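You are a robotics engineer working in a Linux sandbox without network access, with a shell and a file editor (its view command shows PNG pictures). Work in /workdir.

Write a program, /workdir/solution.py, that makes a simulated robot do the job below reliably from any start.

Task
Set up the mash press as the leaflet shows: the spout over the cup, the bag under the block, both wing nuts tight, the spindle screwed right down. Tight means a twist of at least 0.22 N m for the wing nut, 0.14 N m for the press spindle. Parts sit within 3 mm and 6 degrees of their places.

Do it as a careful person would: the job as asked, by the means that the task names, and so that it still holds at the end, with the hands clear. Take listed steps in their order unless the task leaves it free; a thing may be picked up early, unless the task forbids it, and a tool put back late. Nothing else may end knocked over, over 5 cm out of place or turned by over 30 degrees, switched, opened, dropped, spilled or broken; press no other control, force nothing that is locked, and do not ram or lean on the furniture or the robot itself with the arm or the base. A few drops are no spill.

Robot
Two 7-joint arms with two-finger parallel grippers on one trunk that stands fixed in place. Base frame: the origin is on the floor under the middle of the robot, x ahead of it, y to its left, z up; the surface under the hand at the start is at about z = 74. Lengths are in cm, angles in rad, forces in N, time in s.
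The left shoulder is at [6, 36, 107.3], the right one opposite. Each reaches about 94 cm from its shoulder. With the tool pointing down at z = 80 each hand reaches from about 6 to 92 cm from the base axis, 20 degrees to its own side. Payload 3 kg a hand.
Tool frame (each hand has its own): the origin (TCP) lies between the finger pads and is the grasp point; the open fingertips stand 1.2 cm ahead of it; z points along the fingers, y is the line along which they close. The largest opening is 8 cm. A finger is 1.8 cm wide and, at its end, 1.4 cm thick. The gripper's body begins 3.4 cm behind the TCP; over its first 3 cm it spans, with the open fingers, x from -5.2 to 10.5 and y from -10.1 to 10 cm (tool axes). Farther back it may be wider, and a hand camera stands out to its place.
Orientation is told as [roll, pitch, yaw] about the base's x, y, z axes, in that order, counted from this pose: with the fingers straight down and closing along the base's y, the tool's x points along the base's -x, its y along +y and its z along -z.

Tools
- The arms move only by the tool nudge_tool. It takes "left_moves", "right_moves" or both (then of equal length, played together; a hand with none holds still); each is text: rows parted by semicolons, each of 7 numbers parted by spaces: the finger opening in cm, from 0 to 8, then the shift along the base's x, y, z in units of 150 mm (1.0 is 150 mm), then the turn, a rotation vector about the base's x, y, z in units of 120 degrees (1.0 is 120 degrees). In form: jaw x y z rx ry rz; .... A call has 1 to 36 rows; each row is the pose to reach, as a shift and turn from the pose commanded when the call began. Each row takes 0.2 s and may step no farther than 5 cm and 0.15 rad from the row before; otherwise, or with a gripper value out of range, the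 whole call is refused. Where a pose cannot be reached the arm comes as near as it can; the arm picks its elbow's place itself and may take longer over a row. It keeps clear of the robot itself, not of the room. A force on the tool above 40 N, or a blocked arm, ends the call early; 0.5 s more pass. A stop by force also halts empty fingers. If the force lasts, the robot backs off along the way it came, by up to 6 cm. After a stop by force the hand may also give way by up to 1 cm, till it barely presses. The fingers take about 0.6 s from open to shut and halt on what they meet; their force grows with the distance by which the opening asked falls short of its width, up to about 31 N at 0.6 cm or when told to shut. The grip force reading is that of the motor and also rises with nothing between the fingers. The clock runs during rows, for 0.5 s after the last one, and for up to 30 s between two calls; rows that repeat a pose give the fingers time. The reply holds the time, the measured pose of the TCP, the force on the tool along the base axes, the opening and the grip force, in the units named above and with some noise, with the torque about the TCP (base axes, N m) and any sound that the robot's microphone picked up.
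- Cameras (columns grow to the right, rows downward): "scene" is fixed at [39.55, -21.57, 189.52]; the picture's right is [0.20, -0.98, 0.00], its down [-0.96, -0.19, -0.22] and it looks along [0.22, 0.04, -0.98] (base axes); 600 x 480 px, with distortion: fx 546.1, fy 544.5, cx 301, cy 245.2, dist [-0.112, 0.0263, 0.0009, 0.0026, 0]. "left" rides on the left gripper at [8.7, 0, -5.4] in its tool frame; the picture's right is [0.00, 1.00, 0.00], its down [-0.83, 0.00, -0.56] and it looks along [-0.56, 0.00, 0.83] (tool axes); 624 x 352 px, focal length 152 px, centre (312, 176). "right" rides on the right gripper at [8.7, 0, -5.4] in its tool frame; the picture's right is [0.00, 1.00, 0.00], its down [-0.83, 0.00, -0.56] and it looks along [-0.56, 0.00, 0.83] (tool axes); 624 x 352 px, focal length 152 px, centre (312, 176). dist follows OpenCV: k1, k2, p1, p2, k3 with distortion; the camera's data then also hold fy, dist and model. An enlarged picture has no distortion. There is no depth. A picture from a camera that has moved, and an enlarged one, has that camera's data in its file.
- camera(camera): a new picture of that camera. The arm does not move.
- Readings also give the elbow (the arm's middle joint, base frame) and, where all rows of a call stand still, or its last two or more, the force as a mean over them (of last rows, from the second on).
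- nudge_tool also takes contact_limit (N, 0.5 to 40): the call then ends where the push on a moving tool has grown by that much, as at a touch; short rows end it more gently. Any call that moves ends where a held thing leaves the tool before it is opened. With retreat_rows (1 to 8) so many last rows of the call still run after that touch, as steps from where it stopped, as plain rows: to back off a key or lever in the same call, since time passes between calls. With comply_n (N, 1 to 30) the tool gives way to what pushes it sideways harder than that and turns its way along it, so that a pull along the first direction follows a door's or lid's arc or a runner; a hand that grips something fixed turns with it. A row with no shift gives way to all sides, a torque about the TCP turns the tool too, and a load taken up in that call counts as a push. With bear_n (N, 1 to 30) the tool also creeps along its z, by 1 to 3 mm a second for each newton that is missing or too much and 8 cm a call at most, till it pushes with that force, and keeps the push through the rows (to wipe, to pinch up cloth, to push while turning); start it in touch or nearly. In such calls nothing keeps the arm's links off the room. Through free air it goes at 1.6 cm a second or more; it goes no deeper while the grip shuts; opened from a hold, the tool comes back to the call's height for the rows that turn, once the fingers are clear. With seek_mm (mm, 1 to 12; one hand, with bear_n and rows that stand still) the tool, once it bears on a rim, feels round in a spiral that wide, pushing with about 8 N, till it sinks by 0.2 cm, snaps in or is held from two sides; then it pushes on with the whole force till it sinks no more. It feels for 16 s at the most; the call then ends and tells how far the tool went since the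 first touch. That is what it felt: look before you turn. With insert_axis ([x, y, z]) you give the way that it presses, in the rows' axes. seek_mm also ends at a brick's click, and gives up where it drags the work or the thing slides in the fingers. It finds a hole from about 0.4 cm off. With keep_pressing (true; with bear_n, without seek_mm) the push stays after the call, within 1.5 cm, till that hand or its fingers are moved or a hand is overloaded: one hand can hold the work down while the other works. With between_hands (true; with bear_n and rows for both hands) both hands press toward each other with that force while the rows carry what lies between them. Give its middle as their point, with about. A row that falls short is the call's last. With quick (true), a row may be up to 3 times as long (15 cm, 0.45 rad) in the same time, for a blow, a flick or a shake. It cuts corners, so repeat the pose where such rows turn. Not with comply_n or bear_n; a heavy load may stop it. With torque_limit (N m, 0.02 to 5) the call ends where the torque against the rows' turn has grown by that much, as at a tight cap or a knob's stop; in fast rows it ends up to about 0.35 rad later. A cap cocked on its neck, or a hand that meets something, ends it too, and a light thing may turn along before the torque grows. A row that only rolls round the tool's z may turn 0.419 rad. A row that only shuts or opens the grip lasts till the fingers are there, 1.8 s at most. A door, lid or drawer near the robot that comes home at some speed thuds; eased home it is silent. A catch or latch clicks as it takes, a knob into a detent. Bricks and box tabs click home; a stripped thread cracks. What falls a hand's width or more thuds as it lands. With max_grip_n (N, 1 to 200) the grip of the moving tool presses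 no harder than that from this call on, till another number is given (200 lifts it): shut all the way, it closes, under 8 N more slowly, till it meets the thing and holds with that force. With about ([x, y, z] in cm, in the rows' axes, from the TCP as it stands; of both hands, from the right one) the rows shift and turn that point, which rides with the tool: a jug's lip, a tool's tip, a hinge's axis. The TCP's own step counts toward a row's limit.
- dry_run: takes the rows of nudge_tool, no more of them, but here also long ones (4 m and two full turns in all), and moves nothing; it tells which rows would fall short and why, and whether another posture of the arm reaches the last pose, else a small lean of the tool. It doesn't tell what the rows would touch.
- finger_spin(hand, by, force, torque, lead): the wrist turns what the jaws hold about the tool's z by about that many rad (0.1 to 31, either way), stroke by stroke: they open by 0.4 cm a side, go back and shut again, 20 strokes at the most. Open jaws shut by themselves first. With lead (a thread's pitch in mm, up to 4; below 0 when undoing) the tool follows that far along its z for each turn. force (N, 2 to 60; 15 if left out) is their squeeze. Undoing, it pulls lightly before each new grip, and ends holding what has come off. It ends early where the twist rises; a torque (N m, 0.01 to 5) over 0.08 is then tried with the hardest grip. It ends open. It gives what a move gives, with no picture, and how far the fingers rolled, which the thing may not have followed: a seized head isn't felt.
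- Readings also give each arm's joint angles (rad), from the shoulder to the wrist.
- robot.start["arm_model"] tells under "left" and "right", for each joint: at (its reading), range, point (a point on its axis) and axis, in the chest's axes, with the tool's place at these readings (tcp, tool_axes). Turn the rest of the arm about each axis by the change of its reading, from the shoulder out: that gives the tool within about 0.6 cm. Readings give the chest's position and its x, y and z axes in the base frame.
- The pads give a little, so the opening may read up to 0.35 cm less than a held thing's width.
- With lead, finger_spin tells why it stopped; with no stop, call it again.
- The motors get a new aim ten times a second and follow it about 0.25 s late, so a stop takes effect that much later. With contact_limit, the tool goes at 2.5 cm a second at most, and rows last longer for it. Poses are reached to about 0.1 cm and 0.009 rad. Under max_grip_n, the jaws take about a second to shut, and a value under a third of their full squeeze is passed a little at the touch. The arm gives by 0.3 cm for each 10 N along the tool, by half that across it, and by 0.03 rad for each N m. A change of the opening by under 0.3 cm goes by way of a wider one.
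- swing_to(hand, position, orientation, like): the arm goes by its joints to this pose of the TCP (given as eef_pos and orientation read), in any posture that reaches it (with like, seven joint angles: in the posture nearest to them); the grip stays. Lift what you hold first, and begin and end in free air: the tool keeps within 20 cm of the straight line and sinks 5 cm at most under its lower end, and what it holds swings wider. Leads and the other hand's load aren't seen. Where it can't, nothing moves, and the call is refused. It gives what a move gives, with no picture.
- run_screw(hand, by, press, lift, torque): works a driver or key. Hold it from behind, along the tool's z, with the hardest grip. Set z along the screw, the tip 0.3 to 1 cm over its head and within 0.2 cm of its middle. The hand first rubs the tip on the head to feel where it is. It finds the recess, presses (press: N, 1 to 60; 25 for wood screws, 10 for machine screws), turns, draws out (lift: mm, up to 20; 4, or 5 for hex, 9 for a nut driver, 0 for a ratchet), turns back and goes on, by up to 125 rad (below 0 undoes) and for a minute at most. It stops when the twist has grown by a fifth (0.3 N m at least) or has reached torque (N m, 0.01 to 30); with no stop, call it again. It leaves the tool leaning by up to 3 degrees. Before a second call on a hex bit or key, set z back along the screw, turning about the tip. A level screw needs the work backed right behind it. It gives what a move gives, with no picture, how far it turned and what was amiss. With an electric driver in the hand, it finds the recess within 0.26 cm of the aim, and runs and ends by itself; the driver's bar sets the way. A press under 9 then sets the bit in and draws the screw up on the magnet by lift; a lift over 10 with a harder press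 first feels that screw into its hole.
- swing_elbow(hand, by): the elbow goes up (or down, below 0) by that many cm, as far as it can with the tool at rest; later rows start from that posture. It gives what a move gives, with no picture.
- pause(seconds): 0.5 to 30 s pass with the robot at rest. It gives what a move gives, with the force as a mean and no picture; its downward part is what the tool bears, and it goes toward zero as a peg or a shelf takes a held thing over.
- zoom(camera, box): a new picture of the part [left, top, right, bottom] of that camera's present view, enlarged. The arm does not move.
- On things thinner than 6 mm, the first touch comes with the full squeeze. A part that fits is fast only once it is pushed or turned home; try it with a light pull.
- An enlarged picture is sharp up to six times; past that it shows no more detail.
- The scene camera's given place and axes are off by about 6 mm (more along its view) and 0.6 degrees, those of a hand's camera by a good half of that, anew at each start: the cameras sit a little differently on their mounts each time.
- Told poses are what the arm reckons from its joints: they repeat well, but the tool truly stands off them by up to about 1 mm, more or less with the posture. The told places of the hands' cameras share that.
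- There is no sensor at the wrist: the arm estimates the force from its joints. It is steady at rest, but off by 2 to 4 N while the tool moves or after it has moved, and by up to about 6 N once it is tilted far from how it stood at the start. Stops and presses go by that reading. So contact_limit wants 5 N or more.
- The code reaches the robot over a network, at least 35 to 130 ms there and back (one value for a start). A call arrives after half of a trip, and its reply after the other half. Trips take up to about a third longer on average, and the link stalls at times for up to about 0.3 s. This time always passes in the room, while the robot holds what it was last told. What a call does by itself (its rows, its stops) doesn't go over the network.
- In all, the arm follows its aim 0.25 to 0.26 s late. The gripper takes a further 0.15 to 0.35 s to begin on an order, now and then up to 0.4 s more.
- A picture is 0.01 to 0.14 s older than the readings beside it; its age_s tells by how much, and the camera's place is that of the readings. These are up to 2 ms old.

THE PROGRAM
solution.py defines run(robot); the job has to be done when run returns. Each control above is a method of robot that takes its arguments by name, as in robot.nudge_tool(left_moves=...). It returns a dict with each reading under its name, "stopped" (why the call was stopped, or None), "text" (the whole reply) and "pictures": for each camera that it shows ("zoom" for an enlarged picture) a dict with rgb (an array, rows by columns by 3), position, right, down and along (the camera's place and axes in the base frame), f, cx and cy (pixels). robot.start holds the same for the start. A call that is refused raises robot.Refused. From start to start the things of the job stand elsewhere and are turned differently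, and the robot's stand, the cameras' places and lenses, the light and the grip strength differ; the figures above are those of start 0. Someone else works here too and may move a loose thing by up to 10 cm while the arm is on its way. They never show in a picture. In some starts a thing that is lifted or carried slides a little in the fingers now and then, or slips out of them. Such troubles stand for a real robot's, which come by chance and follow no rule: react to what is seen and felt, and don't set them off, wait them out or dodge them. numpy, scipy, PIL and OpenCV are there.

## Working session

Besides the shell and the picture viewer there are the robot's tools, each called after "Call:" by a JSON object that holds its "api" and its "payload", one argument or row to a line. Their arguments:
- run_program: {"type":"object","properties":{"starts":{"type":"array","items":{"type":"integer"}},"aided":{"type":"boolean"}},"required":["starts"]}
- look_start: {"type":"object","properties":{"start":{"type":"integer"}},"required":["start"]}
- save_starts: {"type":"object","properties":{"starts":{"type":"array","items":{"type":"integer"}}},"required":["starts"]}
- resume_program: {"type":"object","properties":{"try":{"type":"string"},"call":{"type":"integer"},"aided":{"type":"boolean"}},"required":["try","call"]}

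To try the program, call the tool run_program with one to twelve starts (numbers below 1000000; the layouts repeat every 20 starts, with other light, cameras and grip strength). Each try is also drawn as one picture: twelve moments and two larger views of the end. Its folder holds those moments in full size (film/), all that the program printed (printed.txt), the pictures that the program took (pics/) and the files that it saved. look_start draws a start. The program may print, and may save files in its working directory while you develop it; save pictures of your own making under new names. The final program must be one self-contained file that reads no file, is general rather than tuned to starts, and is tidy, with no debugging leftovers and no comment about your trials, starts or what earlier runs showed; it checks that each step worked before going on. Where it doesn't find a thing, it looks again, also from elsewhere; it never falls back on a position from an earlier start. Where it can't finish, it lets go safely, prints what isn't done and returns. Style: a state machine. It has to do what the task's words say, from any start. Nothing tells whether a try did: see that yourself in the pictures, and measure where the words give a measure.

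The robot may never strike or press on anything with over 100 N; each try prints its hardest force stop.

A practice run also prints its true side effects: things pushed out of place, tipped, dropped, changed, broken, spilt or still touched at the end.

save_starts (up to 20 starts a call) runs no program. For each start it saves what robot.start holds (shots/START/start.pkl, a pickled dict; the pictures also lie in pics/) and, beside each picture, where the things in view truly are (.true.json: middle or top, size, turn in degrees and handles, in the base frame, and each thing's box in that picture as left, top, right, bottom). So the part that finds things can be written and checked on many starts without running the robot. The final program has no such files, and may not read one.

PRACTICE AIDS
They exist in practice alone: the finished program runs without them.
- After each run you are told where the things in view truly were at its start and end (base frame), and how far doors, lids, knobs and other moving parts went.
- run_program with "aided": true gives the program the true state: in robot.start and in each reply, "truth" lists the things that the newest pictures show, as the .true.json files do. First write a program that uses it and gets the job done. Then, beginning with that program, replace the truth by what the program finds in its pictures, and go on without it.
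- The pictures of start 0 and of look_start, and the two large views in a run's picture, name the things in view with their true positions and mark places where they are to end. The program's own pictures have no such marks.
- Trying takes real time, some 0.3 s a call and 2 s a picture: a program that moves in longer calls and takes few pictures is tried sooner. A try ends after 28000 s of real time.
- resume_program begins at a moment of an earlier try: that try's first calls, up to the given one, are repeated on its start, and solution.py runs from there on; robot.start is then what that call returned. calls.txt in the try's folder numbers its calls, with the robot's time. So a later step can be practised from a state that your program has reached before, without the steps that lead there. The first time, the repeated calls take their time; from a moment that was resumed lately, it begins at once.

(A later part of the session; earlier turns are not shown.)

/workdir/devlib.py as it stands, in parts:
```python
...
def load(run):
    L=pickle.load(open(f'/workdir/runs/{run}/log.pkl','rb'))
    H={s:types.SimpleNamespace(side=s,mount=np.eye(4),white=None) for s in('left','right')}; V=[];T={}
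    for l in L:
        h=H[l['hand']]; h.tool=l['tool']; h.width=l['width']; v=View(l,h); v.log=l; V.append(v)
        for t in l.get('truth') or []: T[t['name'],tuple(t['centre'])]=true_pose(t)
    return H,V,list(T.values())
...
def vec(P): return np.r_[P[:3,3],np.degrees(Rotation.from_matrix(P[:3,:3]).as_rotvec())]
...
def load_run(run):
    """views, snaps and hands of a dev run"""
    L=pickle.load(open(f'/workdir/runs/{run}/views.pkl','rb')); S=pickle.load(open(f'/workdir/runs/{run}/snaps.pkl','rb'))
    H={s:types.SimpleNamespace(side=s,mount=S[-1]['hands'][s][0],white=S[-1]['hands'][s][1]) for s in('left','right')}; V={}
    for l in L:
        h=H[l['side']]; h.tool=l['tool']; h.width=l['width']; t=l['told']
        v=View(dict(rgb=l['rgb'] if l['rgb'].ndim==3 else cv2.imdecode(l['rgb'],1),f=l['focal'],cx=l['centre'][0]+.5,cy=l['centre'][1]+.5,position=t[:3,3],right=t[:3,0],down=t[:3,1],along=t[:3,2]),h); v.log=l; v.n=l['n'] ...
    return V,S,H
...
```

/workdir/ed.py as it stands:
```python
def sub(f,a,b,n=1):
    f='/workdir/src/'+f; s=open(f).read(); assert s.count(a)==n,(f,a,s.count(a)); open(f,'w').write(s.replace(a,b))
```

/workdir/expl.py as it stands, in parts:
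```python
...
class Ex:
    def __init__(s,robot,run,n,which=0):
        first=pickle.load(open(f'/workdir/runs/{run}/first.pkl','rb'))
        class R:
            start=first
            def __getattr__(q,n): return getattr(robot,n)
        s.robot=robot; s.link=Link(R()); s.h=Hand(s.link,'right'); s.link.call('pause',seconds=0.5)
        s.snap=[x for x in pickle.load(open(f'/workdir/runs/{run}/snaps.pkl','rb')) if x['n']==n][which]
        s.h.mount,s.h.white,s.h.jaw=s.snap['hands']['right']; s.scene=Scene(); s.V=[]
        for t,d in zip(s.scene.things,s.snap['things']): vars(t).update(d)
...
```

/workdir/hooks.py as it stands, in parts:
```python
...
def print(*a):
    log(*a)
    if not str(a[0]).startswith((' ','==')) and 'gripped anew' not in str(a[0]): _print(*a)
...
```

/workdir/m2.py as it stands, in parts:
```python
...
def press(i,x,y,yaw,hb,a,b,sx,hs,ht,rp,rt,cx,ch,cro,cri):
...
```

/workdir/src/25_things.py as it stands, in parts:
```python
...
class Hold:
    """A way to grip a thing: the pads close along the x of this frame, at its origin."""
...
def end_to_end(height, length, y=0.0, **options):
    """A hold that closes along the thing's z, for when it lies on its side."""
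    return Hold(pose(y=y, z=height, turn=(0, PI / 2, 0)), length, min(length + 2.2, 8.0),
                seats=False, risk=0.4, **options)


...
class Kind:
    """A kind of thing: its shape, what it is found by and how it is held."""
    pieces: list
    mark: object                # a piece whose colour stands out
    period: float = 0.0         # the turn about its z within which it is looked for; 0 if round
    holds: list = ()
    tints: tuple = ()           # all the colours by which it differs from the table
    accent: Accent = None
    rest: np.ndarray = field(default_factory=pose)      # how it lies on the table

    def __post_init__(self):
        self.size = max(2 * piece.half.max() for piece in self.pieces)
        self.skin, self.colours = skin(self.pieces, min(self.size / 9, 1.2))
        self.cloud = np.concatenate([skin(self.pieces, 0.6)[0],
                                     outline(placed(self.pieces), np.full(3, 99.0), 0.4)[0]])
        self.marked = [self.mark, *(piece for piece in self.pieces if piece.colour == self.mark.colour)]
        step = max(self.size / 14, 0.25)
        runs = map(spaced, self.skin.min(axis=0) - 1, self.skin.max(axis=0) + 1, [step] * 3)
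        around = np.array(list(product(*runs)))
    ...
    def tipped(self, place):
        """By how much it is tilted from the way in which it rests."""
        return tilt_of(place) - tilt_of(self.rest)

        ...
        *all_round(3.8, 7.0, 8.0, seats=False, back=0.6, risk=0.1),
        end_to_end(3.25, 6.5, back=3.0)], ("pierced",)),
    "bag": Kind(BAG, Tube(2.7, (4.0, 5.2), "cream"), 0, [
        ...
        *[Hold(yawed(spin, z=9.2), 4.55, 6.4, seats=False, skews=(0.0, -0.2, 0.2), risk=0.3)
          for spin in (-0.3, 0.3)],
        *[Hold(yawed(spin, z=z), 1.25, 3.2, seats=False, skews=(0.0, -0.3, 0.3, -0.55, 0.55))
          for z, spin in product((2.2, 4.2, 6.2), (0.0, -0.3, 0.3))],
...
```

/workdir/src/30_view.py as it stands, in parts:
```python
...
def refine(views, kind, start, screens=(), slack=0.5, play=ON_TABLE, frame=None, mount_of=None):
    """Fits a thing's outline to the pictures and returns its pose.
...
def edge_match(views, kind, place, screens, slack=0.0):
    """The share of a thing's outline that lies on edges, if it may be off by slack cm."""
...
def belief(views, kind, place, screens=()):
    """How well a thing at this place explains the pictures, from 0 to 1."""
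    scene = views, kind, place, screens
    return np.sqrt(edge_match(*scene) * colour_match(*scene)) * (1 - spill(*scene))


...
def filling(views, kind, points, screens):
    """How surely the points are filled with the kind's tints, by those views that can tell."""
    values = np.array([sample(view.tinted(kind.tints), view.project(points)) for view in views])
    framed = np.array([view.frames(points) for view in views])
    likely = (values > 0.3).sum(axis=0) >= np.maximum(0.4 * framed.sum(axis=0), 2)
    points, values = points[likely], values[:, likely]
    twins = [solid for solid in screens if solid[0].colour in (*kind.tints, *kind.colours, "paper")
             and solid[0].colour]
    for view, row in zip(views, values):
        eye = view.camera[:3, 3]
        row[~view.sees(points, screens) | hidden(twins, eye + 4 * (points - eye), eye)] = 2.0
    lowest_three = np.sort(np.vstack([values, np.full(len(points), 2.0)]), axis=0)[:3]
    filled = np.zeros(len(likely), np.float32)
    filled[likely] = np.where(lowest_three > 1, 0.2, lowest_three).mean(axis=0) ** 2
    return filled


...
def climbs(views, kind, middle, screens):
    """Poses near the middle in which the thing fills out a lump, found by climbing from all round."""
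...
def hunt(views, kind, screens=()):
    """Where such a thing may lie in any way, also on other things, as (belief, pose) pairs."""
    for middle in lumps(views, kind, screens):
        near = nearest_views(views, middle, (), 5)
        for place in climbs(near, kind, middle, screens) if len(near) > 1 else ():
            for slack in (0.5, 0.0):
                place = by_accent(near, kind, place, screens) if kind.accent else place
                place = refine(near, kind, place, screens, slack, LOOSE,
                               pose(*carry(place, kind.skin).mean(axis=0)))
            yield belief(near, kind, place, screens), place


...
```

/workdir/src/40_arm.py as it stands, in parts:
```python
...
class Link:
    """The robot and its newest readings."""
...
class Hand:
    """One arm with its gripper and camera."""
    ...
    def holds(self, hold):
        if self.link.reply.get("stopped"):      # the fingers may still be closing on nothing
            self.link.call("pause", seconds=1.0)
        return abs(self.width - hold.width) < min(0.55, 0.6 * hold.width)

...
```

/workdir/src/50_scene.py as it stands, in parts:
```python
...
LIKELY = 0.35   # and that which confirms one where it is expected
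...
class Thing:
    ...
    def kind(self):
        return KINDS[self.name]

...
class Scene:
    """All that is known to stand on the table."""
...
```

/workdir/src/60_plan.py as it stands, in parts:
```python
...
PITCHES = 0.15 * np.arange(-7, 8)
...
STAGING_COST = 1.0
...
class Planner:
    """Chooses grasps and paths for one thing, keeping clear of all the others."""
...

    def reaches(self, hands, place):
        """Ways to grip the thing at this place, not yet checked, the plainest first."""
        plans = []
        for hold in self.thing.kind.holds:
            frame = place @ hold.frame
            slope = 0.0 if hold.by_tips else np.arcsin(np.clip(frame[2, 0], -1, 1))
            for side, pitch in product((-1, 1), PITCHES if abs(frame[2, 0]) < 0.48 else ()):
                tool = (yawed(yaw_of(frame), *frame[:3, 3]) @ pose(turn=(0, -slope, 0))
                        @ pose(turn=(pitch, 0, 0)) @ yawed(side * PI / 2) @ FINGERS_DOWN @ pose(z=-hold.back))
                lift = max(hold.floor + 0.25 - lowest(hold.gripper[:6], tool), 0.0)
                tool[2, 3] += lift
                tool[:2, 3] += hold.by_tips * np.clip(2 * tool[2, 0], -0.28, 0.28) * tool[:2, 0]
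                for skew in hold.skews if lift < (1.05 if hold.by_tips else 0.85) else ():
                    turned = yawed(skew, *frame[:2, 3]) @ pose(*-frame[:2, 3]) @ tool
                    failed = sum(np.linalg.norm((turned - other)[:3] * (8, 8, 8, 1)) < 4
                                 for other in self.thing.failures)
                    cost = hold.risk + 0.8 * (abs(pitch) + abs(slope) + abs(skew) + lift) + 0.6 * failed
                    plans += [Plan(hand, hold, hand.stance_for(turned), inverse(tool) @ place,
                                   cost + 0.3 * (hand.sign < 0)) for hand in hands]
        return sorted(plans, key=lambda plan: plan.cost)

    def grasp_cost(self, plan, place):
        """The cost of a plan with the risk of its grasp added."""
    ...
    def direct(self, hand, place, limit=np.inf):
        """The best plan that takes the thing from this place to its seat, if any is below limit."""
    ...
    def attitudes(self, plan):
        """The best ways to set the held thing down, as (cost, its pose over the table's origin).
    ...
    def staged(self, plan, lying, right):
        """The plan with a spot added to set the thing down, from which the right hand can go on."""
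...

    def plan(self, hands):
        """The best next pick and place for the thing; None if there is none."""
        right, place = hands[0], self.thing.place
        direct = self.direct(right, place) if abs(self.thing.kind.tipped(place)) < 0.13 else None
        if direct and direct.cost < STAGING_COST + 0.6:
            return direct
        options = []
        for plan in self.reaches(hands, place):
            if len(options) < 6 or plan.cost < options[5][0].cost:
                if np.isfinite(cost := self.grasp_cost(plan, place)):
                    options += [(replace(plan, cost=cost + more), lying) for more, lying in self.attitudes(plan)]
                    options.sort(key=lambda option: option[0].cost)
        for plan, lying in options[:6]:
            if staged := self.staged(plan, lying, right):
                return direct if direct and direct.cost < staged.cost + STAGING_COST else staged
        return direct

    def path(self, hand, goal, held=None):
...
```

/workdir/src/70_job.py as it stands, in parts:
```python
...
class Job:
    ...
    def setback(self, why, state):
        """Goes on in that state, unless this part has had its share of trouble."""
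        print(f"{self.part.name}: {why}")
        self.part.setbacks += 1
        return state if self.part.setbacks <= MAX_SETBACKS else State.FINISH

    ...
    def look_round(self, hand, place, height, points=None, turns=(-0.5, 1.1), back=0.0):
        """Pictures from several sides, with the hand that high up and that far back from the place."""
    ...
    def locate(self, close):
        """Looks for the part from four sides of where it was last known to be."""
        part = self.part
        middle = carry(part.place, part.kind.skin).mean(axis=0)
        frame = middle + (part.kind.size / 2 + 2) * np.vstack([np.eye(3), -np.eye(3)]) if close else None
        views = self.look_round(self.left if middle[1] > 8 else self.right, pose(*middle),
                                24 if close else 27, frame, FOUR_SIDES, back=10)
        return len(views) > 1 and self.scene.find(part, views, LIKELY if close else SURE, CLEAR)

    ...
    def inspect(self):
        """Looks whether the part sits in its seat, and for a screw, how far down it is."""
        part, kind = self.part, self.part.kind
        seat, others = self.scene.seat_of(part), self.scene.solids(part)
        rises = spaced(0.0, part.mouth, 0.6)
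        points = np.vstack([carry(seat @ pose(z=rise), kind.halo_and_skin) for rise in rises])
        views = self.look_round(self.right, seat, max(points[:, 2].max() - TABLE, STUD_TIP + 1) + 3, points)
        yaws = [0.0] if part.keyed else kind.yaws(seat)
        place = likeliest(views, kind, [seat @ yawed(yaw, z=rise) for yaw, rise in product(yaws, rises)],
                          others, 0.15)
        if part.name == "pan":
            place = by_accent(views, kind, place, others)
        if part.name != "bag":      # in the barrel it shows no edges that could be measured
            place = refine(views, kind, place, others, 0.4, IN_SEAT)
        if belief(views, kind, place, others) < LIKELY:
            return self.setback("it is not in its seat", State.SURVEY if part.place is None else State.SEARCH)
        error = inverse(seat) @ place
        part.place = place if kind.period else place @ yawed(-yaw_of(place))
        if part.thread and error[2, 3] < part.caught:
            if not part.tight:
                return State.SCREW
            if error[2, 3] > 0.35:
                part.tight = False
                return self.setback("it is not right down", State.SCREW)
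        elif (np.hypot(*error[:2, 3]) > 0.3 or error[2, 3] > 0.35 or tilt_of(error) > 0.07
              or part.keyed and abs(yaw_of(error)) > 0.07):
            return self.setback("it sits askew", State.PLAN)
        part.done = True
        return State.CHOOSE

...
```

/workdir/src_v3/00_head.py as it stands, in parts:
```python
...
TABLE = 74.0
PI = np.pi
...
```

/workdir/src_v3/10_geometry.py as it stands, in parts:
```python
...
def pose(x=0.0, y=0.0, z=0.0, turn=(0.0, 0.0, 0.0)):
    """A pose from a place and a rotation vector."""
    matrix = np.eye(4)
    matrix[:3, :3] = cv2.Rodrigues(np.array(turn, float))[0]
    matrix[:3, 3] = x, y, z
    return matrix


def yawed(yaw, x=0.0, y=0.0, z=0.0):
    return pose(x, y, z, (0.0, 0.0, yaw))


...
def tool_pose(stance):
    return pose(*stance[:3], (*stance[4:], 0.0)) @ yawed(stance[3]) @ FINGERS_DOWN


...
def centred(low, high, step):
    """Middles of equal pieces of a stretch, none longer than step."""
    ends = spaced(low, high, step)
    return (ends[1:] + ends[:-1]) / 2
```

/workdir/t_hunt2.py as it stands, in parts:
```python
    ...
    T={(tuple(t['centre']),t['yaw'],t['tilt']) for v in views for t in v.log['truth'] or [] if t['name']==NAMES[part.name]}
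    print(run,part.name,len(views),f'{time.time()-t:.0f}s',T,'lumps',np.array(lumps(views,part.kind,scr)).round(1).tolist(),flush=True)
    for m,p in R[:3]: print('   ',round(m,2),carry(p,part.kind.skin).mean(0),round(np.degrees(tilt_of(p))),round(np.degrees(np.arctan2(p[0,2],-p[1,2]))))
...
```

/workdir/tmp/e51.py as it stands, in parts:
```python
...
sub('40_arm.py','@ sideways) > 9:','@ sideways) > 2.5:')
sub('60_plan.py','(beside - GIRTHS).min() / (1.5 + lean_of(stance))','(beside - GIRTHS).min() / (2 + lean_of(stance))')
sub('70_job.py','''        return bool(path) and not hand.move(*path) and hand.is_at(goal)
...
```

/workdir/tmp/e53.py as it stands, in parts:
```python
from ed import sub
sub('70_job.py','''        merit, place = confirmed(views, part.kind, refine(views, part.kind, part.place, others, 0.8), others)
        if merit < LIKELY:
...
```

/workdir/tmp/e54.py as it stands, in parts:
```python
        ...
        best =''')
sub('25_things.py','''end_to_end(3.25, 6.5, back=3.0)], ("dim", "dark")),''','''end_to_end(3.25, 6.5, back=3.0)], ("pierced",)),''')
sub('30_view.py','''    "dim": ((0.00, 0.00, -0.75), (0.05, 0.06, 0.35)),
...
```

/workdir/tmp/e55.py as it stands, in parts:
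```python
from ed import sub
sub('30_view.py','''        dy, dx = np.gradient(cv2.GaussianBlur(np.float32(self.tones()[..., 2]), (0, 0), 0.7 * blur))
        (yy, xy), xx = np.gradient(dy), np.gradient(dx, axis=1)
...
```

View /workdir/tmp/v.png

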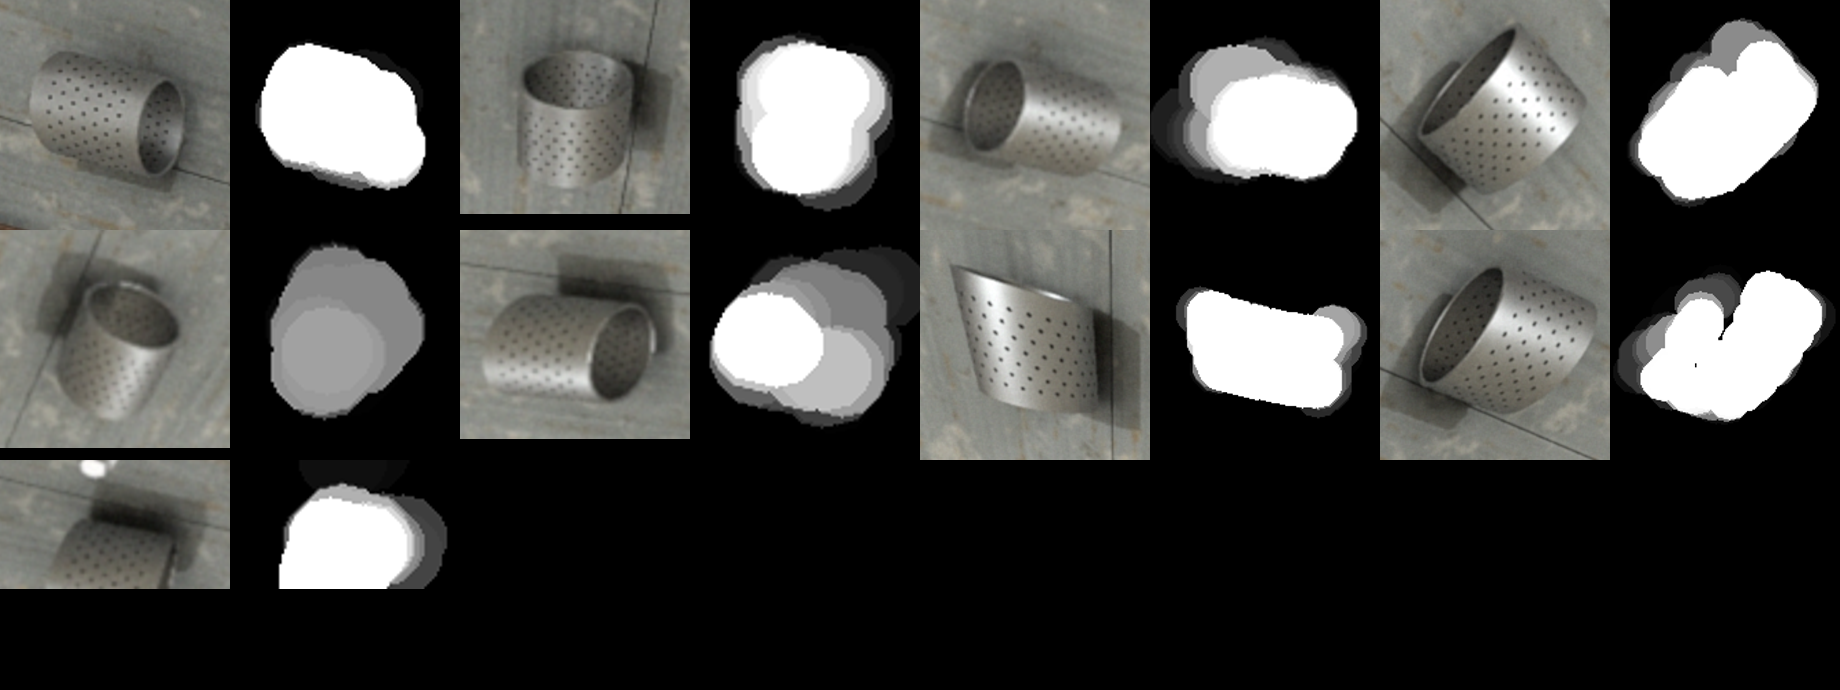

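```bash
cd /workdir && cat > tmp/e56.py <<'EOF'
from ed import sub
sub('25_things.py','''    rest: np.ndarray = field(default_factory=pose)      # how it lies on the table
''','''    rest: np.ndarray = field(default_factory=pose)      # how it lies on the table
    fallen: list = ()           # further ways to lie, where its silhouettes hardly tell them apart
''')
sub('25_things.py','''end_to_end(3.25, 6.5, back=3.0)], ("pierced",)),''','''end_to_end(3.25, 6.5, back=3.0)], ("pierced",),
        fallen=[yawed(yaw) @ pose(0, 3.25, 3.5, (PI / 2, 0, 0)) for yaw in centred(0, PI, 0.35)]),''')
sub('30_view.py','''        for place in climbs(near, kind, middle, screens) if len(near) > 1 else ():
''','''        fallen = [pose(*middle[:2], TABLE) @ place for place in kind.fallen]
        for place in climbs(near, kind, middle, screens) + fallen if len(near) > 1 else ():
''')
EOF
PYTHONPATH=. python3 tmp/e56.py; timeout 550 python3 -u t_hunt2.py 0 1 2 3 4 5 7 8
```

```text
046_start53 barrel 4 10s {((46.7, -2.7, 77.5), -178.0, 90)} lumps [[47.1, -3.0, 78.0], [63.2, -13.0, 78.4], [58.6, -15.3, 89.8]]
    0.65 [46.69 -2.76 77.58] 89 3
    0.57 [46.79 -2.8  76.45] 90 -86
    0.56 [46.86 -2.8  76.75] 89 -91
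046_start53 barrel 4 6s {((46.7, -2.7, 77.5), -178.0, 90)} lumps [[47.0, -3.2, 78.1], [50.8, -2.0, 87.6]]
    0.69 [46.65 -2.72 77.59] 90 2
    0.46 [46.98 -2.78 77.38] 89 172
    0.44 [47.23 -2.67 77.72] 37 -92
046_start53 barrel 11 11s {((46.7, -2.7, 77.5), -178.0, 90)} lumps [[46.8, -1.9, 78.2], [78.2, -55.5, 79.3], [64.4, -57.0, 77.5]]
    0.73 [46.73 -2.69 77.54] 89 -179
    0.73 [46.73 -2.73 77.51] 90 -179
    0.71 [46.73 -2.68 77.54] 91 2
046_start53 barrel 4 11s {((46.7, -2.7, 77.5), -178.0, 90)} lumps [[47.7, -2.7, 78.2], [62.0, -14.2, 77.9], [58.7, -14.5, 74.8]]
    0.59 [47.01 -2.9  76.55] 88 -91
    0.56 [47.44 -2.59 77.15] 90 174
    0.55 [47.5  -3.1  77.04] 90 -85
043_start22 barrel 4 9s {((45.1, 14.2, 77.5), 89.0, 90)} lumps [[45.1, 14.0, 78.2], [58.1, -17.9, 76.2], [66.6, -7.9, 79.2]]
    0.8 [45.11 14.11 77.59] 89 -91
    0.8 [45.12 14.11 77.59] 89 -91
    0.74 [45.1  14.11 77.58] 91 89
043_start22 barrel 14 30s {((45.5, 15.4, 77.5), 80.0, 90), ((45.1, 14.2, 77.5), 89.0, 90)} lumps [[45.3, 14.5, 78.1], [73.5, -61.6, 78.4], [59.4, -61.9, 78.4]]
    0.7 [45.03 14.18 77.52] 89 -90
    0.66 [45.03 14.16 77.54] 92 90
    0.54 [45.54 14.33 76.75] 90 -2
043_start25 barrel 12 11s {((39.8, -2.5, 77.5), -109.0, 90)} lumps [[40.1, -2.6, 77.9], [73.9, -61.5, 78.6], [42.1, 2.7, 85.5]]
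    0.65 [39.84 -2.46 77.46] 91 71
    0.5 [40.33 -1.31 79.64] 30 115
    0.49 [40.48 -1.57 77.57] 89 -19
046_start49 spindle 4 0s {((71.2, -19.1, 88.8), 123.0, 2)} lumps []
```

View /workdir/tmp/v.png

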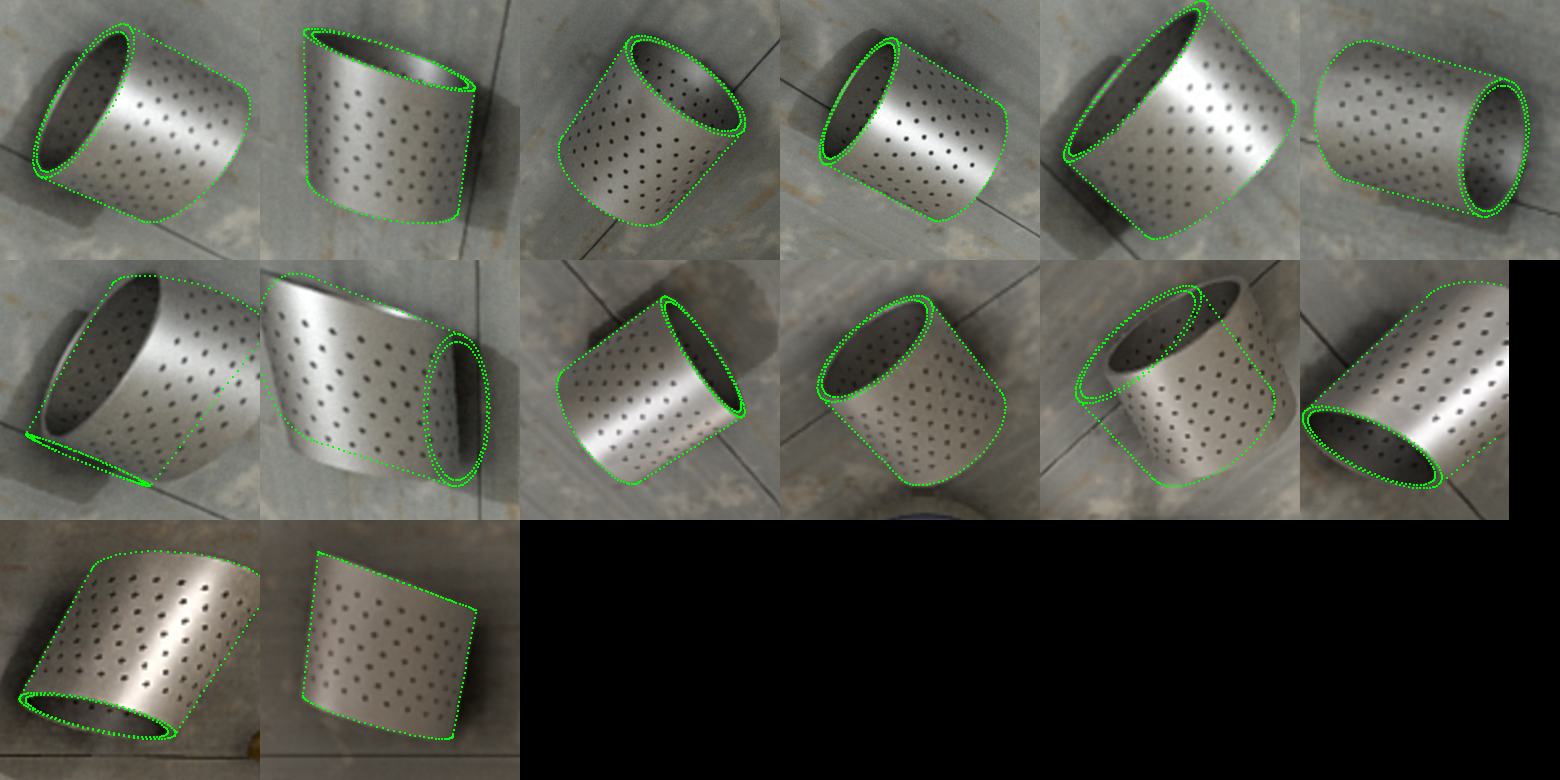

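```bash
cd /workdir && cat > tmp/e57.py <<'EOF'
from ed import sub
sub('30_view.py','''        fallen = [pose(*middle[:2], TABLE) @ place for place in kind.fallen]
''','''        fallen = [refine(near, kind, pose(*middle[:2], TABLE) @ place, screens, 1.0) for place in kind.fallen]
''')
sub('30_view.py','''    twins = [solid for solid in screens if solid[0].colour in (*kind.tints, *kind.colours, "paper")
             and solid[0].colour]
''','''    twins = [solid for solid in screens if solid[0].colour in (*kind.tints, "paper")]
''')
EOF
PYTHONPATH=. python3 tmp/e57.py; timeout 550 python3 -u t_hunt2.py 1 3 8; grep -v "^   #" runs/046_start49/log.txt | grep -A60 "DEV drop spindle" | grep -v found | cut -c1-170 | head -70
```

```text
046_start53 barrel 4 7s {((46.7, -2.7, 77.5), -178.0, 90)} lumps [[47.0, -3.2, 78.1], [50.8, -2.0, 87.6]]
    0.69 [46.65 -2.71 77.59] 90 2
    0.51 [46.47 -2.54 77.2 ] 90 175
    0.44 [47.23 -2.67 77.72] 37 -92
046_start53 barrel 4 11s {((46.7, -2.7, 77.5), -178.0, 90)} lumps [[47.7, -2.7, 78.2], [62.0, -14.2, 77.9], [58.7, -14.5, 74.8]]
    0.68 [46.75 -2.59 77.44] 90 178
    0.6 [46.78 -2.79 77.62] 90 4
    0.59 [47.01 -2.9  76.55] 88 -91
046_start49 spindle 4 5s {((71.2, -19.1, 88.8), 123.0, 2)} lumps [[71.2, -18.8, 90.0], [72.0, -20.4, 91.6]]
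    0.39 [ 71.7  -21.23  90.52] 44 -165
    0.39 [ 71.57 -20.35  89.73] 44 -168
    0.38 [ 71.58 -20.2   89.4 ] 45 -175
DEV drop spindle at row 33/36 [ 71.07 -19.12  94.69]
spindle: it slipped from the fingers
== SEARCH spindle @523 t=972
== SURVEY spindle @533 t=990
   press [ 67.07 -19.11  74.     0.     0.    -0.  ] mount [ 0.31  0.15 -0.01  0.18 -0.01 -0.3 ] cpu 6.8
== CHOOSE spindle @557 t=1038
== INSPECT spindle @557 t=1038
   belief 0.16 edge 0.24 colour 0.14 spill 0.13 views [559, 562]
   seen [ 67.38 -19.31  93.06] tilt 3.0 | true [71.2, -19.1, 88.8] yaw 123.0 tilt 2 err [-3.82 -0.21  4.26] off seat [ 0.21 -0.45 -0.14 -2.81  1.09 -0.22]
spindle: it is not in its seat
== SURVEY spindle @562 t=1051
   press [ 67.07 -19.11  74.     0.     0.    -0.  ] mount [ 0.31  0.15 -0.01  0.18 -0.01 -0.3 ] cpu 10.1
== CHOOSE spindle @586 t=1096
== INSPECT spindle @586 t=1096
   belief 0.16 edge 0.24 colour 0.14 spill 0.13 views [592, 596]
   seen [ 67.43 -19.15  93.1 ] tilt 1.4 | true [71.2, -19.1, 88.8] yaw 123.0 tilt 2 err [-3.77 -0.05  4.3 ] off seat [ 0.37 -0.16 -0.1  -1.34 -0.15  0.01]
spindle: it is not in its seat
== SURVEY spindle @596 t=1129
   hunt 0.55 [ 72.74 -18.95  89.05] tilt 22.8 | true [71.2, -19.1, 88.8] yaw 123.0 tilt 2 err [1.54 0.15 0.25]
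   press [ 67.07 -19.11  74.     0.     0.    -0.  ] mount [ 0.31  0.15 -0.01  0.18 -0.01 -0.3 ] cpu 12.9
== CHOOSE spindle @620 t=1174
== EXAMINE spindle @620 t=1174
   hunt 0.47 [ 71.22 -19.27  88.6 ] tilt 3.9 | true [71.2, -19.1, 88.8] yaw 123.0 tilt 2 err [ 0.02 -0.17 -0.2 ]
   hunt 0.55 [ 71.16 -19.28  88.63] tilt 1.3 | true [71.2, -19.1, 88.8] yaw 123.0 tilt 2 err [-0.04 -0.18 -0.17]
   hunt 0.47 [ 71.32 -19.75  88.75] tilt 7.8 | true [71.2, -19.1, 88.8] yaw 123.0 tilt 2 err [ 0.12 -0.65 -0.05]
   place [ 71.16 -19.28  88.63] tilt 1.3 | true [71.2, -19.1, 88.8] yaw 123.0 tilt 2 err [-0.04 -0.18 -0.17] cpu 4.5
== PLAN spindle @629 t=1201
spindle: no way to grip it
== SURVEY spindle @629 t=1201
   press [ 67.07 -19.11  74.     0.     0.    -0.  ] mount [ 0.31  0.15 -0.01  0.18 -0.01 -0.3 ] cpu 6.3
== CHOOSE spindle @653 t=1256
== INSPECT spindle @653 t=1256
   belief 0.23 edge 0.25 colour 0.27 spill 0.12 views [658, 661]
   seen [ 67.63 -19.31  92.86] tilt 4.5 | true [71.2, -19.1, 88.8] yaw 123.0 tilt 2 err [-3.57 -0.21  4.06] off seat [ 0.71 -0.56 -0.32 -4.16 -1.76 -0.66]
spindle: it is not in its seat
== SURVEY spindle @661 t=1278
   press [ 67.07 -19.11  74.     0.     0.    -0.  ] mount [ 0.31  0.15 -0.01  0.18 -0.01 -0.3 ] cpu 9.3
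== CHOOSE spindle @685 t=1324
== INSPECT spindle @685 t=1324
   belief 0.17 edge 0.27 colour 0.14 spill 0.12 views [688, 691]
   seen [ 67.23 -19.12  93.11] tilt 2.5 | true [71.2, -19.1, 88.8] yaw 123.0 tilt 2 err [-3.97 -0.02  4.31] off seat [-0.03 -0.12 -0.08 -1.19  2.15  0.13]
spindle: it is not in its seat
== SURVEY spindle @691 t=1343
   press [ 67.07 -19.11  74.     0.     0.    -0.  ] mount [ 0.31  0.15 -0.01  0.18 -0.01 -0.3 ] cpu 13.6
== CHOOSE spindle @717 t=1395
== INSPECT spindle @717 t=1395
   belief 0.16 edge 0.24 colour 0.14 spill 0.12 views [719, 722]
   seen [ 67.26 -18.88  93.21] tilt 2.4 | true [71.2, -19.1, 88.8] yaw 123.0 tilt 2 err [-3.94  0.22  4.41] off seat [0.03 0.36 0.01 1.62 1.81 0.28]
spindle: it is not in its seat
== SURVEY spindle @722 t=1416
```

View /workdir/tmp/v.png

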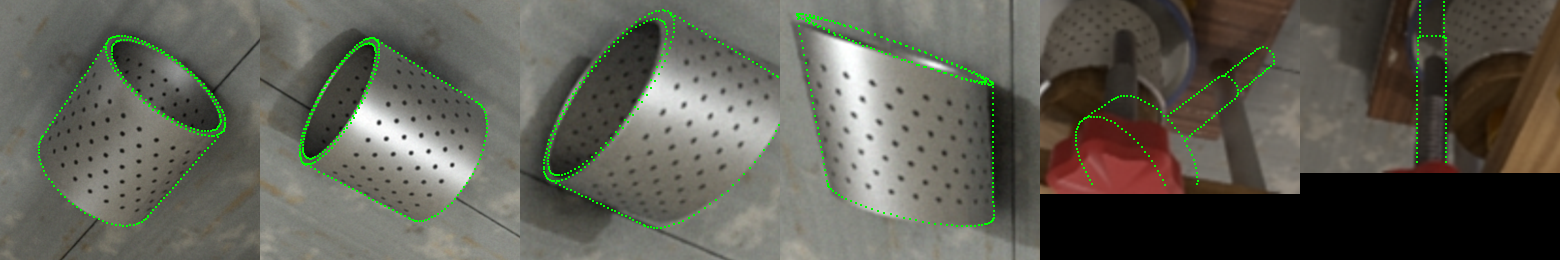

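```bash
cd /workdir && cat > tmp/e58.py <<'EOF'
from ed import sub
sub('25_things.py','''          for spin in (-0.3, 0.3)],
        *[Hold(yawed(spin, z=z)''','''          for spin in np.arange(1, 10) * PI / 10],
        *[Hold(yawed(spin, z=z)''')
sub('60_plan.py','''    def reaches(self, hands, place):
        """Ways to grip the thing at this place, not yet checked, the plainest first."""
        plans = []
        for hold in self.thing.kind.holds:
            frame = place @ hold.frame
            slope = 0.0 if hold.by_tips else np.arcsin(np.clip(frame[2, 0], -1, 1))
            for side, pitch in product((-1, 1), PITCHES if abs(frame[2, 0]) < 0.48 else ()):
''','''    def reaches(self, hands, place, rolls=(0.0,)):
        """Ways to grip the thing at this place, not yet checked, the plainest first."""
        plans = []
        for hold, roll in product(self.thing.kind.holds, rolls):
            frame = place @ hold.frame
            slope = roll + (0.0 if hold.by_tips else np.arcsin(np.clip(frame[2, 0], -1, 1)))
            for side, pitch in product((-1, 1), PITCHES if abs(frame[2, 0]) < 0.48 + abs(roll) else ()):
''')
sub('60_plan.py','''                    cost = hold.risk + 0.8 * (abs(pitch) + abs(slope) + abs(skew) + lift) + 0.6 * failed
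''','''                    cost = (hold.risk + 0.8 * (abs(pitch) + abs(slope) + abs(skew) + lift) + 3 * abs(roll)
                            + 0.6 * failed)
''')
sub('60_plan.py','''        options = []
        for plan in self.reaches(hands, place):
            if len(options) < 6 or plan.cost < options[5][0].cost:
                if np.isfinite(cost := self.grasp_cost(plan, place)):
                    options += [(replace(plan, cost=cost + more), lying) for more, lying in self.attitudes(plan)]
                    options.sort(key=lambda option: option[0].cost)
        for plan, lying in options[:6]:
            if staged := self.staged(plan, lying, right):
                return direct if direct and direct.cost < staged.cost + STAGING_COST else staged
        return direct
''','''        staged = self.by_stages(hands, (0.0,))
        if direct:
            return staged if staged and staged.cost + STAGING_COST < direct.cost else direct
        return staged or self.by_stages(hands, (-0.35, -0.18, 0.18, 0.35))
''')
sub('60_plan.py','''    def plan(self, hands):
''','''    def by_stages(self, hands, rolls):
        """The best plan that sets the thing down elsewhere, with the pads rolled off its faces that far."""
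        place, options = self.thing.place, []
        for plan in self.reaches(hands, place, rolls):
            if len(options) < 6 or plan.cost < options[5][0].cost:
                if np.isfinite(cost := self.grasp_cost(plan, place)):
                    options += [(replace(plan, cost=cost + more), lying) for more, lying in self.attitudes(plan)]
                    options.sort(key=lambda option: option[0].cost)
        return next(filter(None, (self.staged(*option, hands[0]) for option in options[:6])), None)

    def plan(self, hands):
''')
sub('70_job.py','''        views = self.look_round(self.left if middle[1] > 8 else self.right, pose(*middle),
                                24 if close else 27, frame, FOUR_SIDES, back=10)
''','''        on_press = np.linalg.norm(middle[:2] - self.scene.press.place[:2, 3]) < 10
        height, back = (31, 5) if on_press and not close else (24 if close else 27, 10)
        views = self.look_round(self.left if middle[1] > 8 else self.right, pose(*middle), height, frame,
                                FOUR_SIDES, back)
''')
sub('70_job.py','''        if belief(views, kind, place, others) < LIKELY:
            return self.setback("it is not in its seat"''','''        if min(belief(views, kind, place, others), edge_match(views, kind, place, others)) < LIKELY:
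            return self.setback("it is not in its seat"''')
EOF
PYTHONPATH=. python3 tmp/e58.py
cat > t_p2.py <<'EOF'
from devlib import *
for run,k in (('046_start47',None),('046_start49',629)):
    S=pickle.load(open(f'runs/{run}/snaps.pkl','rb'))
    s=[s for s in S if s['state']=='PLAN' and (k is None or s['n']==k)][-1]; sc=Scene()
    for t,d in zip(sc.things,s['things']): vars(t).update(d)
    part=sc.parts[s['part']]; link=Link(types.SimpleNamespace(start=pickle.load(open(f'runs/{run}/first.pkl','rb')))); hands=Hand(link,'right'),Hand(link,'left')
    t=time.time(); p=Planner(sc,part).plan(hands); print(run,part.name,vec(part.place),f'{time.time()-t:.0f}s')
    if p: print(p.hand.side,part.kind.holds.index(p.hold),round(p.cost,2),p.grasp,p.release,p.seats,part.kind.tipped(tool_pose(p.release)@p.held))
EOF
timeout 500 python3 -u t_p2.py
```

```text
046_start47 nut [ 63.84  -5.68  74.     0.     0.   -75.01] 3s
right 3 4.54 [63.84 -5.68 76.65  0.11 -0.35 -0.04] [54.    4.   77.05  0.64 -0.28 -0.21] False 0.0
046_start49 spindle [  71.17  -19.4    83.63    0.1    -2.01 -174.18] 7s
right 5 2.9 [ 71.15 -19.19  92.83   0.11   0.02  -0.45] [ 55.21 -46.09  76.48  -1.05   0.78   0.45] False -0.046263402744408655
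```

```bash
cd /workdir; for r in runs/04[56]*; do grep -v "^   #" $r/log.txt | grep -A3 "== APPROACH block" | grep -B1 -A2 "belief 0.[345]" | cut -c1-170 | sed "s|^|$r |"; done
```

```text
runs/046_start46 == APPROACH block @253 t=542
runs/046_start46    belief 0.42 edge 0.30 colour 0.60 spill 0.01 views [256]
runs/046_start46    place [ 58.99 -20.21  77.29] tilt 38.7 | true [60.0, -19.6, 75.8] yaw 144.0 tilt 180 err [-1.01 -0.61  1.49] cpu 0.3
runs/046_start46 == GRIP block @256 t=557
runs/046_start46 --
runs/046_start46 == APPROACH block @283 t=607
runs/046_start46    belief 0.49 edge 0.38 colour 0.77 spill 0.10 views [286]
runs/046_start46 block: no room for the fingers
runs/046_start46    place [ 59.58 -19.17  76.19] tilt 150.3 | true [59.5, -19.7, 75.8] yaw 141.0 tilt 180 err [0.08 0.53 0.39] cpu 0.3
runs/046_start46 --
runs/046_start46 == APPROACH block @286 t=617
runs/046_start46    belief 0.38 edge 0.33 colour 0.80 spill 0.27 views [290]
runs/046_start46    place [ 59.49 -19.81  76.19] tilt 150.3 | true [59.5, -19.7, 75.8] yaw 141.0 tilt 180 err [-0.01 -0.11  0.39] cpu 0.2
runs/046_start46 == GRIP block @290 t=624
```

```bash
cd /workdir && grep -v "^   #" runs/046_start46/log.txt | grep -A90 "DEV drop block" | grep -v "found\|hunt 0.4" | cut -c1-190 | head -80
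```

```text
DEV drop block at row 19/27 [ 63.53 -20.82  89.38]
block: it slipped from the fingers
== SEARCH block @211 t=441
   hunt 0.51 [ 59.47 -19.78  77.44] tilt 35.9 | true [60.0, -19.6, 75.8] yaw 144.0 tilt 180 err [-0.53 -0.18  1.64]
   hunt 0.50 [ 59.44 -19.93  77.39] tilt 40.9 | true [60.0, -19.6, 75.8] yaw 144.0 tilt 180 err [-0.56 -0.33  1.59]
   hunt 0.52 [ 59.46 -19.81  77.47] tilt 35.3 | true [60.0, -19.6, 75.8] yaw 144.0 tilt 180 err [-0.54 -0.21  1.67]
   hunt 0.50 [ 59.43 -19.53  77.35] tilt 35.0 | true [60.0, -19.6, 75.8] yaw 144.0 tilt 180 err [-0.57  0.07  1.55]
== SURVEY block @221 t=458
   hunt 0.86 [ 59.99 -19.57  75.75] tilt 179.4 | true [60.0, -19.6, 75.8] yaw 144.0 tilt 180 err [-0.01  0.03 -0.05]
   hunt 0.74 [ 59.99 -19.47  75.62] tilt 160.7 | true [60.0, -19.6, 75.8] yaw 144.0 tilt 180 err [-0.01  0.13 -0.18]
   hunt 0.86 [ 59.99 -19.57  75.75] tilt 179.4 | true [60.0, -19.6, 75.8] yaw 144.0 tilt 180 err [-0.01  0.03 -0.05]
   hunt 0.87 [ 59.99 -19.57  75.75] tilt 179.3 | true [60.0, -19.6, 75.8] yaw 144.0 tilt 180 err [-0.01  0.03 -0.05]
   hunt 0.52 [ 59.66 -19.91  77.12] tilt 34.7 | true [60.0, -19.6, 75.8] yaw 144.0 tilt 180 err [-0.34 -0.31  1.32]
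   hunt 0.86 [ 59.99 -19.57  75.75] tilt 179.4 | true [60.0, -19.6, 75.8] yaw 144.0 tilt 180 err [-0.01  0.03 -0.05]
   hunt 0.58 [ 60.05 -19.56  77.25] tilt 9.6 | true [60.0, -19.6, 75.8] yaw 144.0 tilt 180 err [0.05 0.04 1.45]
   press [ 71.99 -13.96  74.     0.     0.     0.13] mount [-0.55 -0.1   0.22 -0.11  0.24  0.13] cpu 21.5
== CHOOSE block @245 t=508
== EXAMINE block @245 t=508
   place [ 59.39 -19.85  77.29] tilt 38.7 | true [60.0, -19.6, 75.8] yaw 144.0 tilt 180 err [-0.61 -0.25  1.49] cpu 7.4
== PLAN block @253 t=542
   plan right hold 12 cost 1.2 grasp [ 59.57 -19.74  77.42   0.54  -0.     0.  ] release [54.12  4.2  75.96  1.05 -0.52  0.3 ] seats False tipped 0.68>0.08 cpu 1.0
== APPROACH block @253 t=542
   belief 0.42 edge 0.30 colour 0.60 spill 0.01 views [256]
   place [ 58.99 -20.21  77.29] tilt 38.7 | true [60.0, -19.6, 75.8] yaw 144.0 tilt 180 err [-1.01 -0.61  1.49] cpu 0.3
== GRIP block @256 t=557
   held [ 58.98 -20.2   77.27] tilt 38.6 | true [60.0, -19.6, 75.8] yaw 144.0 tilt 180 err [-1.02 -0.6   1.47] bias 0.32 change [-0.02 -0.02 -0.23  1.15  1.09  0.05]
== CARRY block @261 t=565
block: it slipped from the fingers
== SEARCH block @265 t=571
   hunt 0.52 [ 59.55 -19.31  76.08] tilt 139.3 | true [59.5, -19.7, 75.8] yaw 141.0 tilt 180 err [0.05 0.39 0.28]
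   hunt 0.51 [ 59.43 -20.27  77.67] tilt 31.4 | true [59.5, -19.7, 75.8] yaw 141.0 tilt 180 err [-0.07 -0.57  1.87]
   hunt 0.51 [ 58.94 -20.07  77.22] tilt 41.3 | true [59.5, -19.7, 75.8] yaw 141.0 tilt 180 err [-0.56 -0.37  1.42]
   hunt 0.51 [ 59.03 -20.13  77.28] tilt 40.1 | true [59.5, -19.7, 75.8] yaw 141.0 tilt 180 err [-0.47 -0.43  1.48]
   hunt 0.85 [ 59.42 -19.67  75.86] tilt 175.7 | true [59.5, -19.7, 75.8] yaw 141.0 tilt 180 err [-0.08  0.03  0.06]
   hunt 0.85 [ 59.41 -19.67  75.88] tilt 177.7 | true [59.5, -19.7, 75.8] yaw 141.0 tilt 180 err [-0.09  0.03  0.08]
   place [ 59.42 -19.67  75.86] tilt 175.7 | true [59.5, -19.7, 75.8] yaw 141.0 tilt 180 err [-0.08  0.03  0.06] cpu 5.5
== EXAMINE block @275 t=589
   hunt 0.51 [ 59.57 -19.57  76.19] tilt 150.3 | true [59.5, -19.7, 75.8] yaw 141.0 tilt 180 err [0.07 0.13 0.39]
   place [ 59.57 -19.57  76.19] tilt 150.3 | true [59.5, -19.7, 75.8] yaw 141.0 tilt 180 err [0.07 0.13 0.39] cpu 3.7
== PLAN block @283 t=607
   plan right hold 12 cost 8.7 grasp [ 59.47 -19.64  76.89   0.56  -0.08   0.13] release [54.33  4.   77.5   3.14  0.    0.6 ] seats False tipped 2.62>1.87 cpu 1.3
== APPROACH block @283 t=607
   belief 0.49 edge 0.38 colour 0.77 spill 0.10 views [286]
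block: no room for the fingers
   place [ 59.58 -19.17  76.19] tilt 150.3 | true [59.5, -19.7, 75.8] yaw 141.0 tilt 180 err [0.08 0.53 0.39] cpu 0.3
== PLAN block @286 t=617
   plan right hold 23 cost 10.2 grasp [ 59.57 -19.36  76.89  -1.12   0.06  -0.12] release [53.77  4.4  77.36  2.09 -0.95 -0.55] seats False tipped 2.62>1.54 cpu 0.8
== APPROACH block @286 t=617
   belief 0.38 edge 0.33 colour 0.80 spill 0.27 views [290]
   place [ 59.49 -19.81  76.19] tilt 150.3 | true [59.5, -19.7, 75.8] yaw 141.0 tilt 180 err [-0.01 -0.11  0.39] cpu 0.2
== GRIP block @290 t=624
   held [ 59.55 -19.77  76.26] tilt 150.1 | true [59.5, -19.8, 75.8] yaw 141.0 tilt 180 err [0.05 0.03 0.46] bias 0.36 change [ 0.09  0.02  0.27 -1.29 -0.11  0.21]
== CARRY block @295 t=632
== SET_DOWN block @300 t=645
block: set down to be gripped anew
== SEARCH block @303 t=650
   hunt 0.61 [55.83  1.69 76.36] tilt 148.2 | true [56.0, 1.5, 75.8] yaw -16.0 tilt 180 err [-0.17  0.19  0.56]
   hunt 0.83 [55.9   1.56 75.85] tilt 178.7 | true [56.0, 1.5, 75.8] yaw -16.0 tilt 180 err [-0.1   0.06  0.05]
   hunt 0.83 [55.91  1.56 75.86] tilt 178.8 | true [56.0, 1.5, 75.8] yaw -16.0 tilt 180 err [-0.09  0.06  0.06]
   hunt 0.75 [55.79  1.47 75.83] tilt 161.9 | true [56.0, 1.5, 75.8] yaw -16.0 tilt 180 err [-0.21 -0.03  0.03]
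   hunt 0.50 [55.29  1.54 77.25] tilt 37.7 | true [56.0, 1.5, 75.8] yaw -16.0 tilt 180 err [-0.71  0.04  1.45]
   hunt 0.53 [55.41  1.61 75.91] tilt 138.0 | true [56.0, 1.5, 75.8] yaw -16.0 tilt 180 err [-0.59  0.11  0.11]
   place [55.91  1.56 75.86] tilt 178.8 | true [56.0, 1.5, 75.8] yaw -16.0 tilt 180 err [-0.09  0.06  0.06] cpu 3.3
== EXAMINE block @312 t=668
   hunt 0.84 [55.93  1.58 75.77] tilt 179.9 | true [56.0, 1.5, 75.8] yaw -16.0 tilt 180 err [-0.07  0.08 -0.03]
   place [55.93  1.58 75.77] tilt 179.9 | true [56.0, 1.5, 75.8] yaw -16.0 tilt 180 err [-0.07  0.08 -0.03] cpu 3.1
== PLAN block @320 t=683
   plan right hold 23 cost 8.2 grasp [55.94  1.89 76.37  1.55 -0.9   0.02] release [54.33  4.   77.47  3.14  0.    0.6 ] seats False tipped 3.14>1.64 cpu 2.4
== APPROACH block @320 t=683
   belief 0.86 edge 0.86 colour 0.86 spill 0.00 views [325]
   place [55.91  1.69 75.77] tilt 179.9 | true [56.0, 1.5, 75.8] yaw -16.0 tilt 180 err [-0.09  0.19 -0.03] cpu 0.2
== GRIP block @325 t=697
   held [55.9   1.69 75.79] tilt 179.8 | true [56.0, 1.6, 75.8] yaw -16.0 tilt 180 err [-0.1   0.09 -0.01] bias 0.44 change [-0.03 -0.06  0.11 -4.13  4.27 -0.32]
== CARRY block @330 t=705
== SET_DOWN block @334 t=714
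block: set down to be gripped anew
== SEARCH block @337 t=719
   hunt 0.73 [53.82  4.25 77.09] tilt 90.2 | true [53.9, 4.2, 77.1] yaw 90.0 tilt 90 err [-0.08  0.05 -0.01]
   hunt 0.72 [53.82  4.25 77.09] tilt 90.1 | true [53.9, 4.2, 77.1] yaw 90.0 tilt 90 err [-0.08  0.05 -0.01]
   hunt 0.60 [53.61  4.22 77.2 ] tilt 86.2 | true [53.9, 4.2, 77.1] yaw 90.0 tilt 90 err [-0.29  0.02  0.1 ]
```

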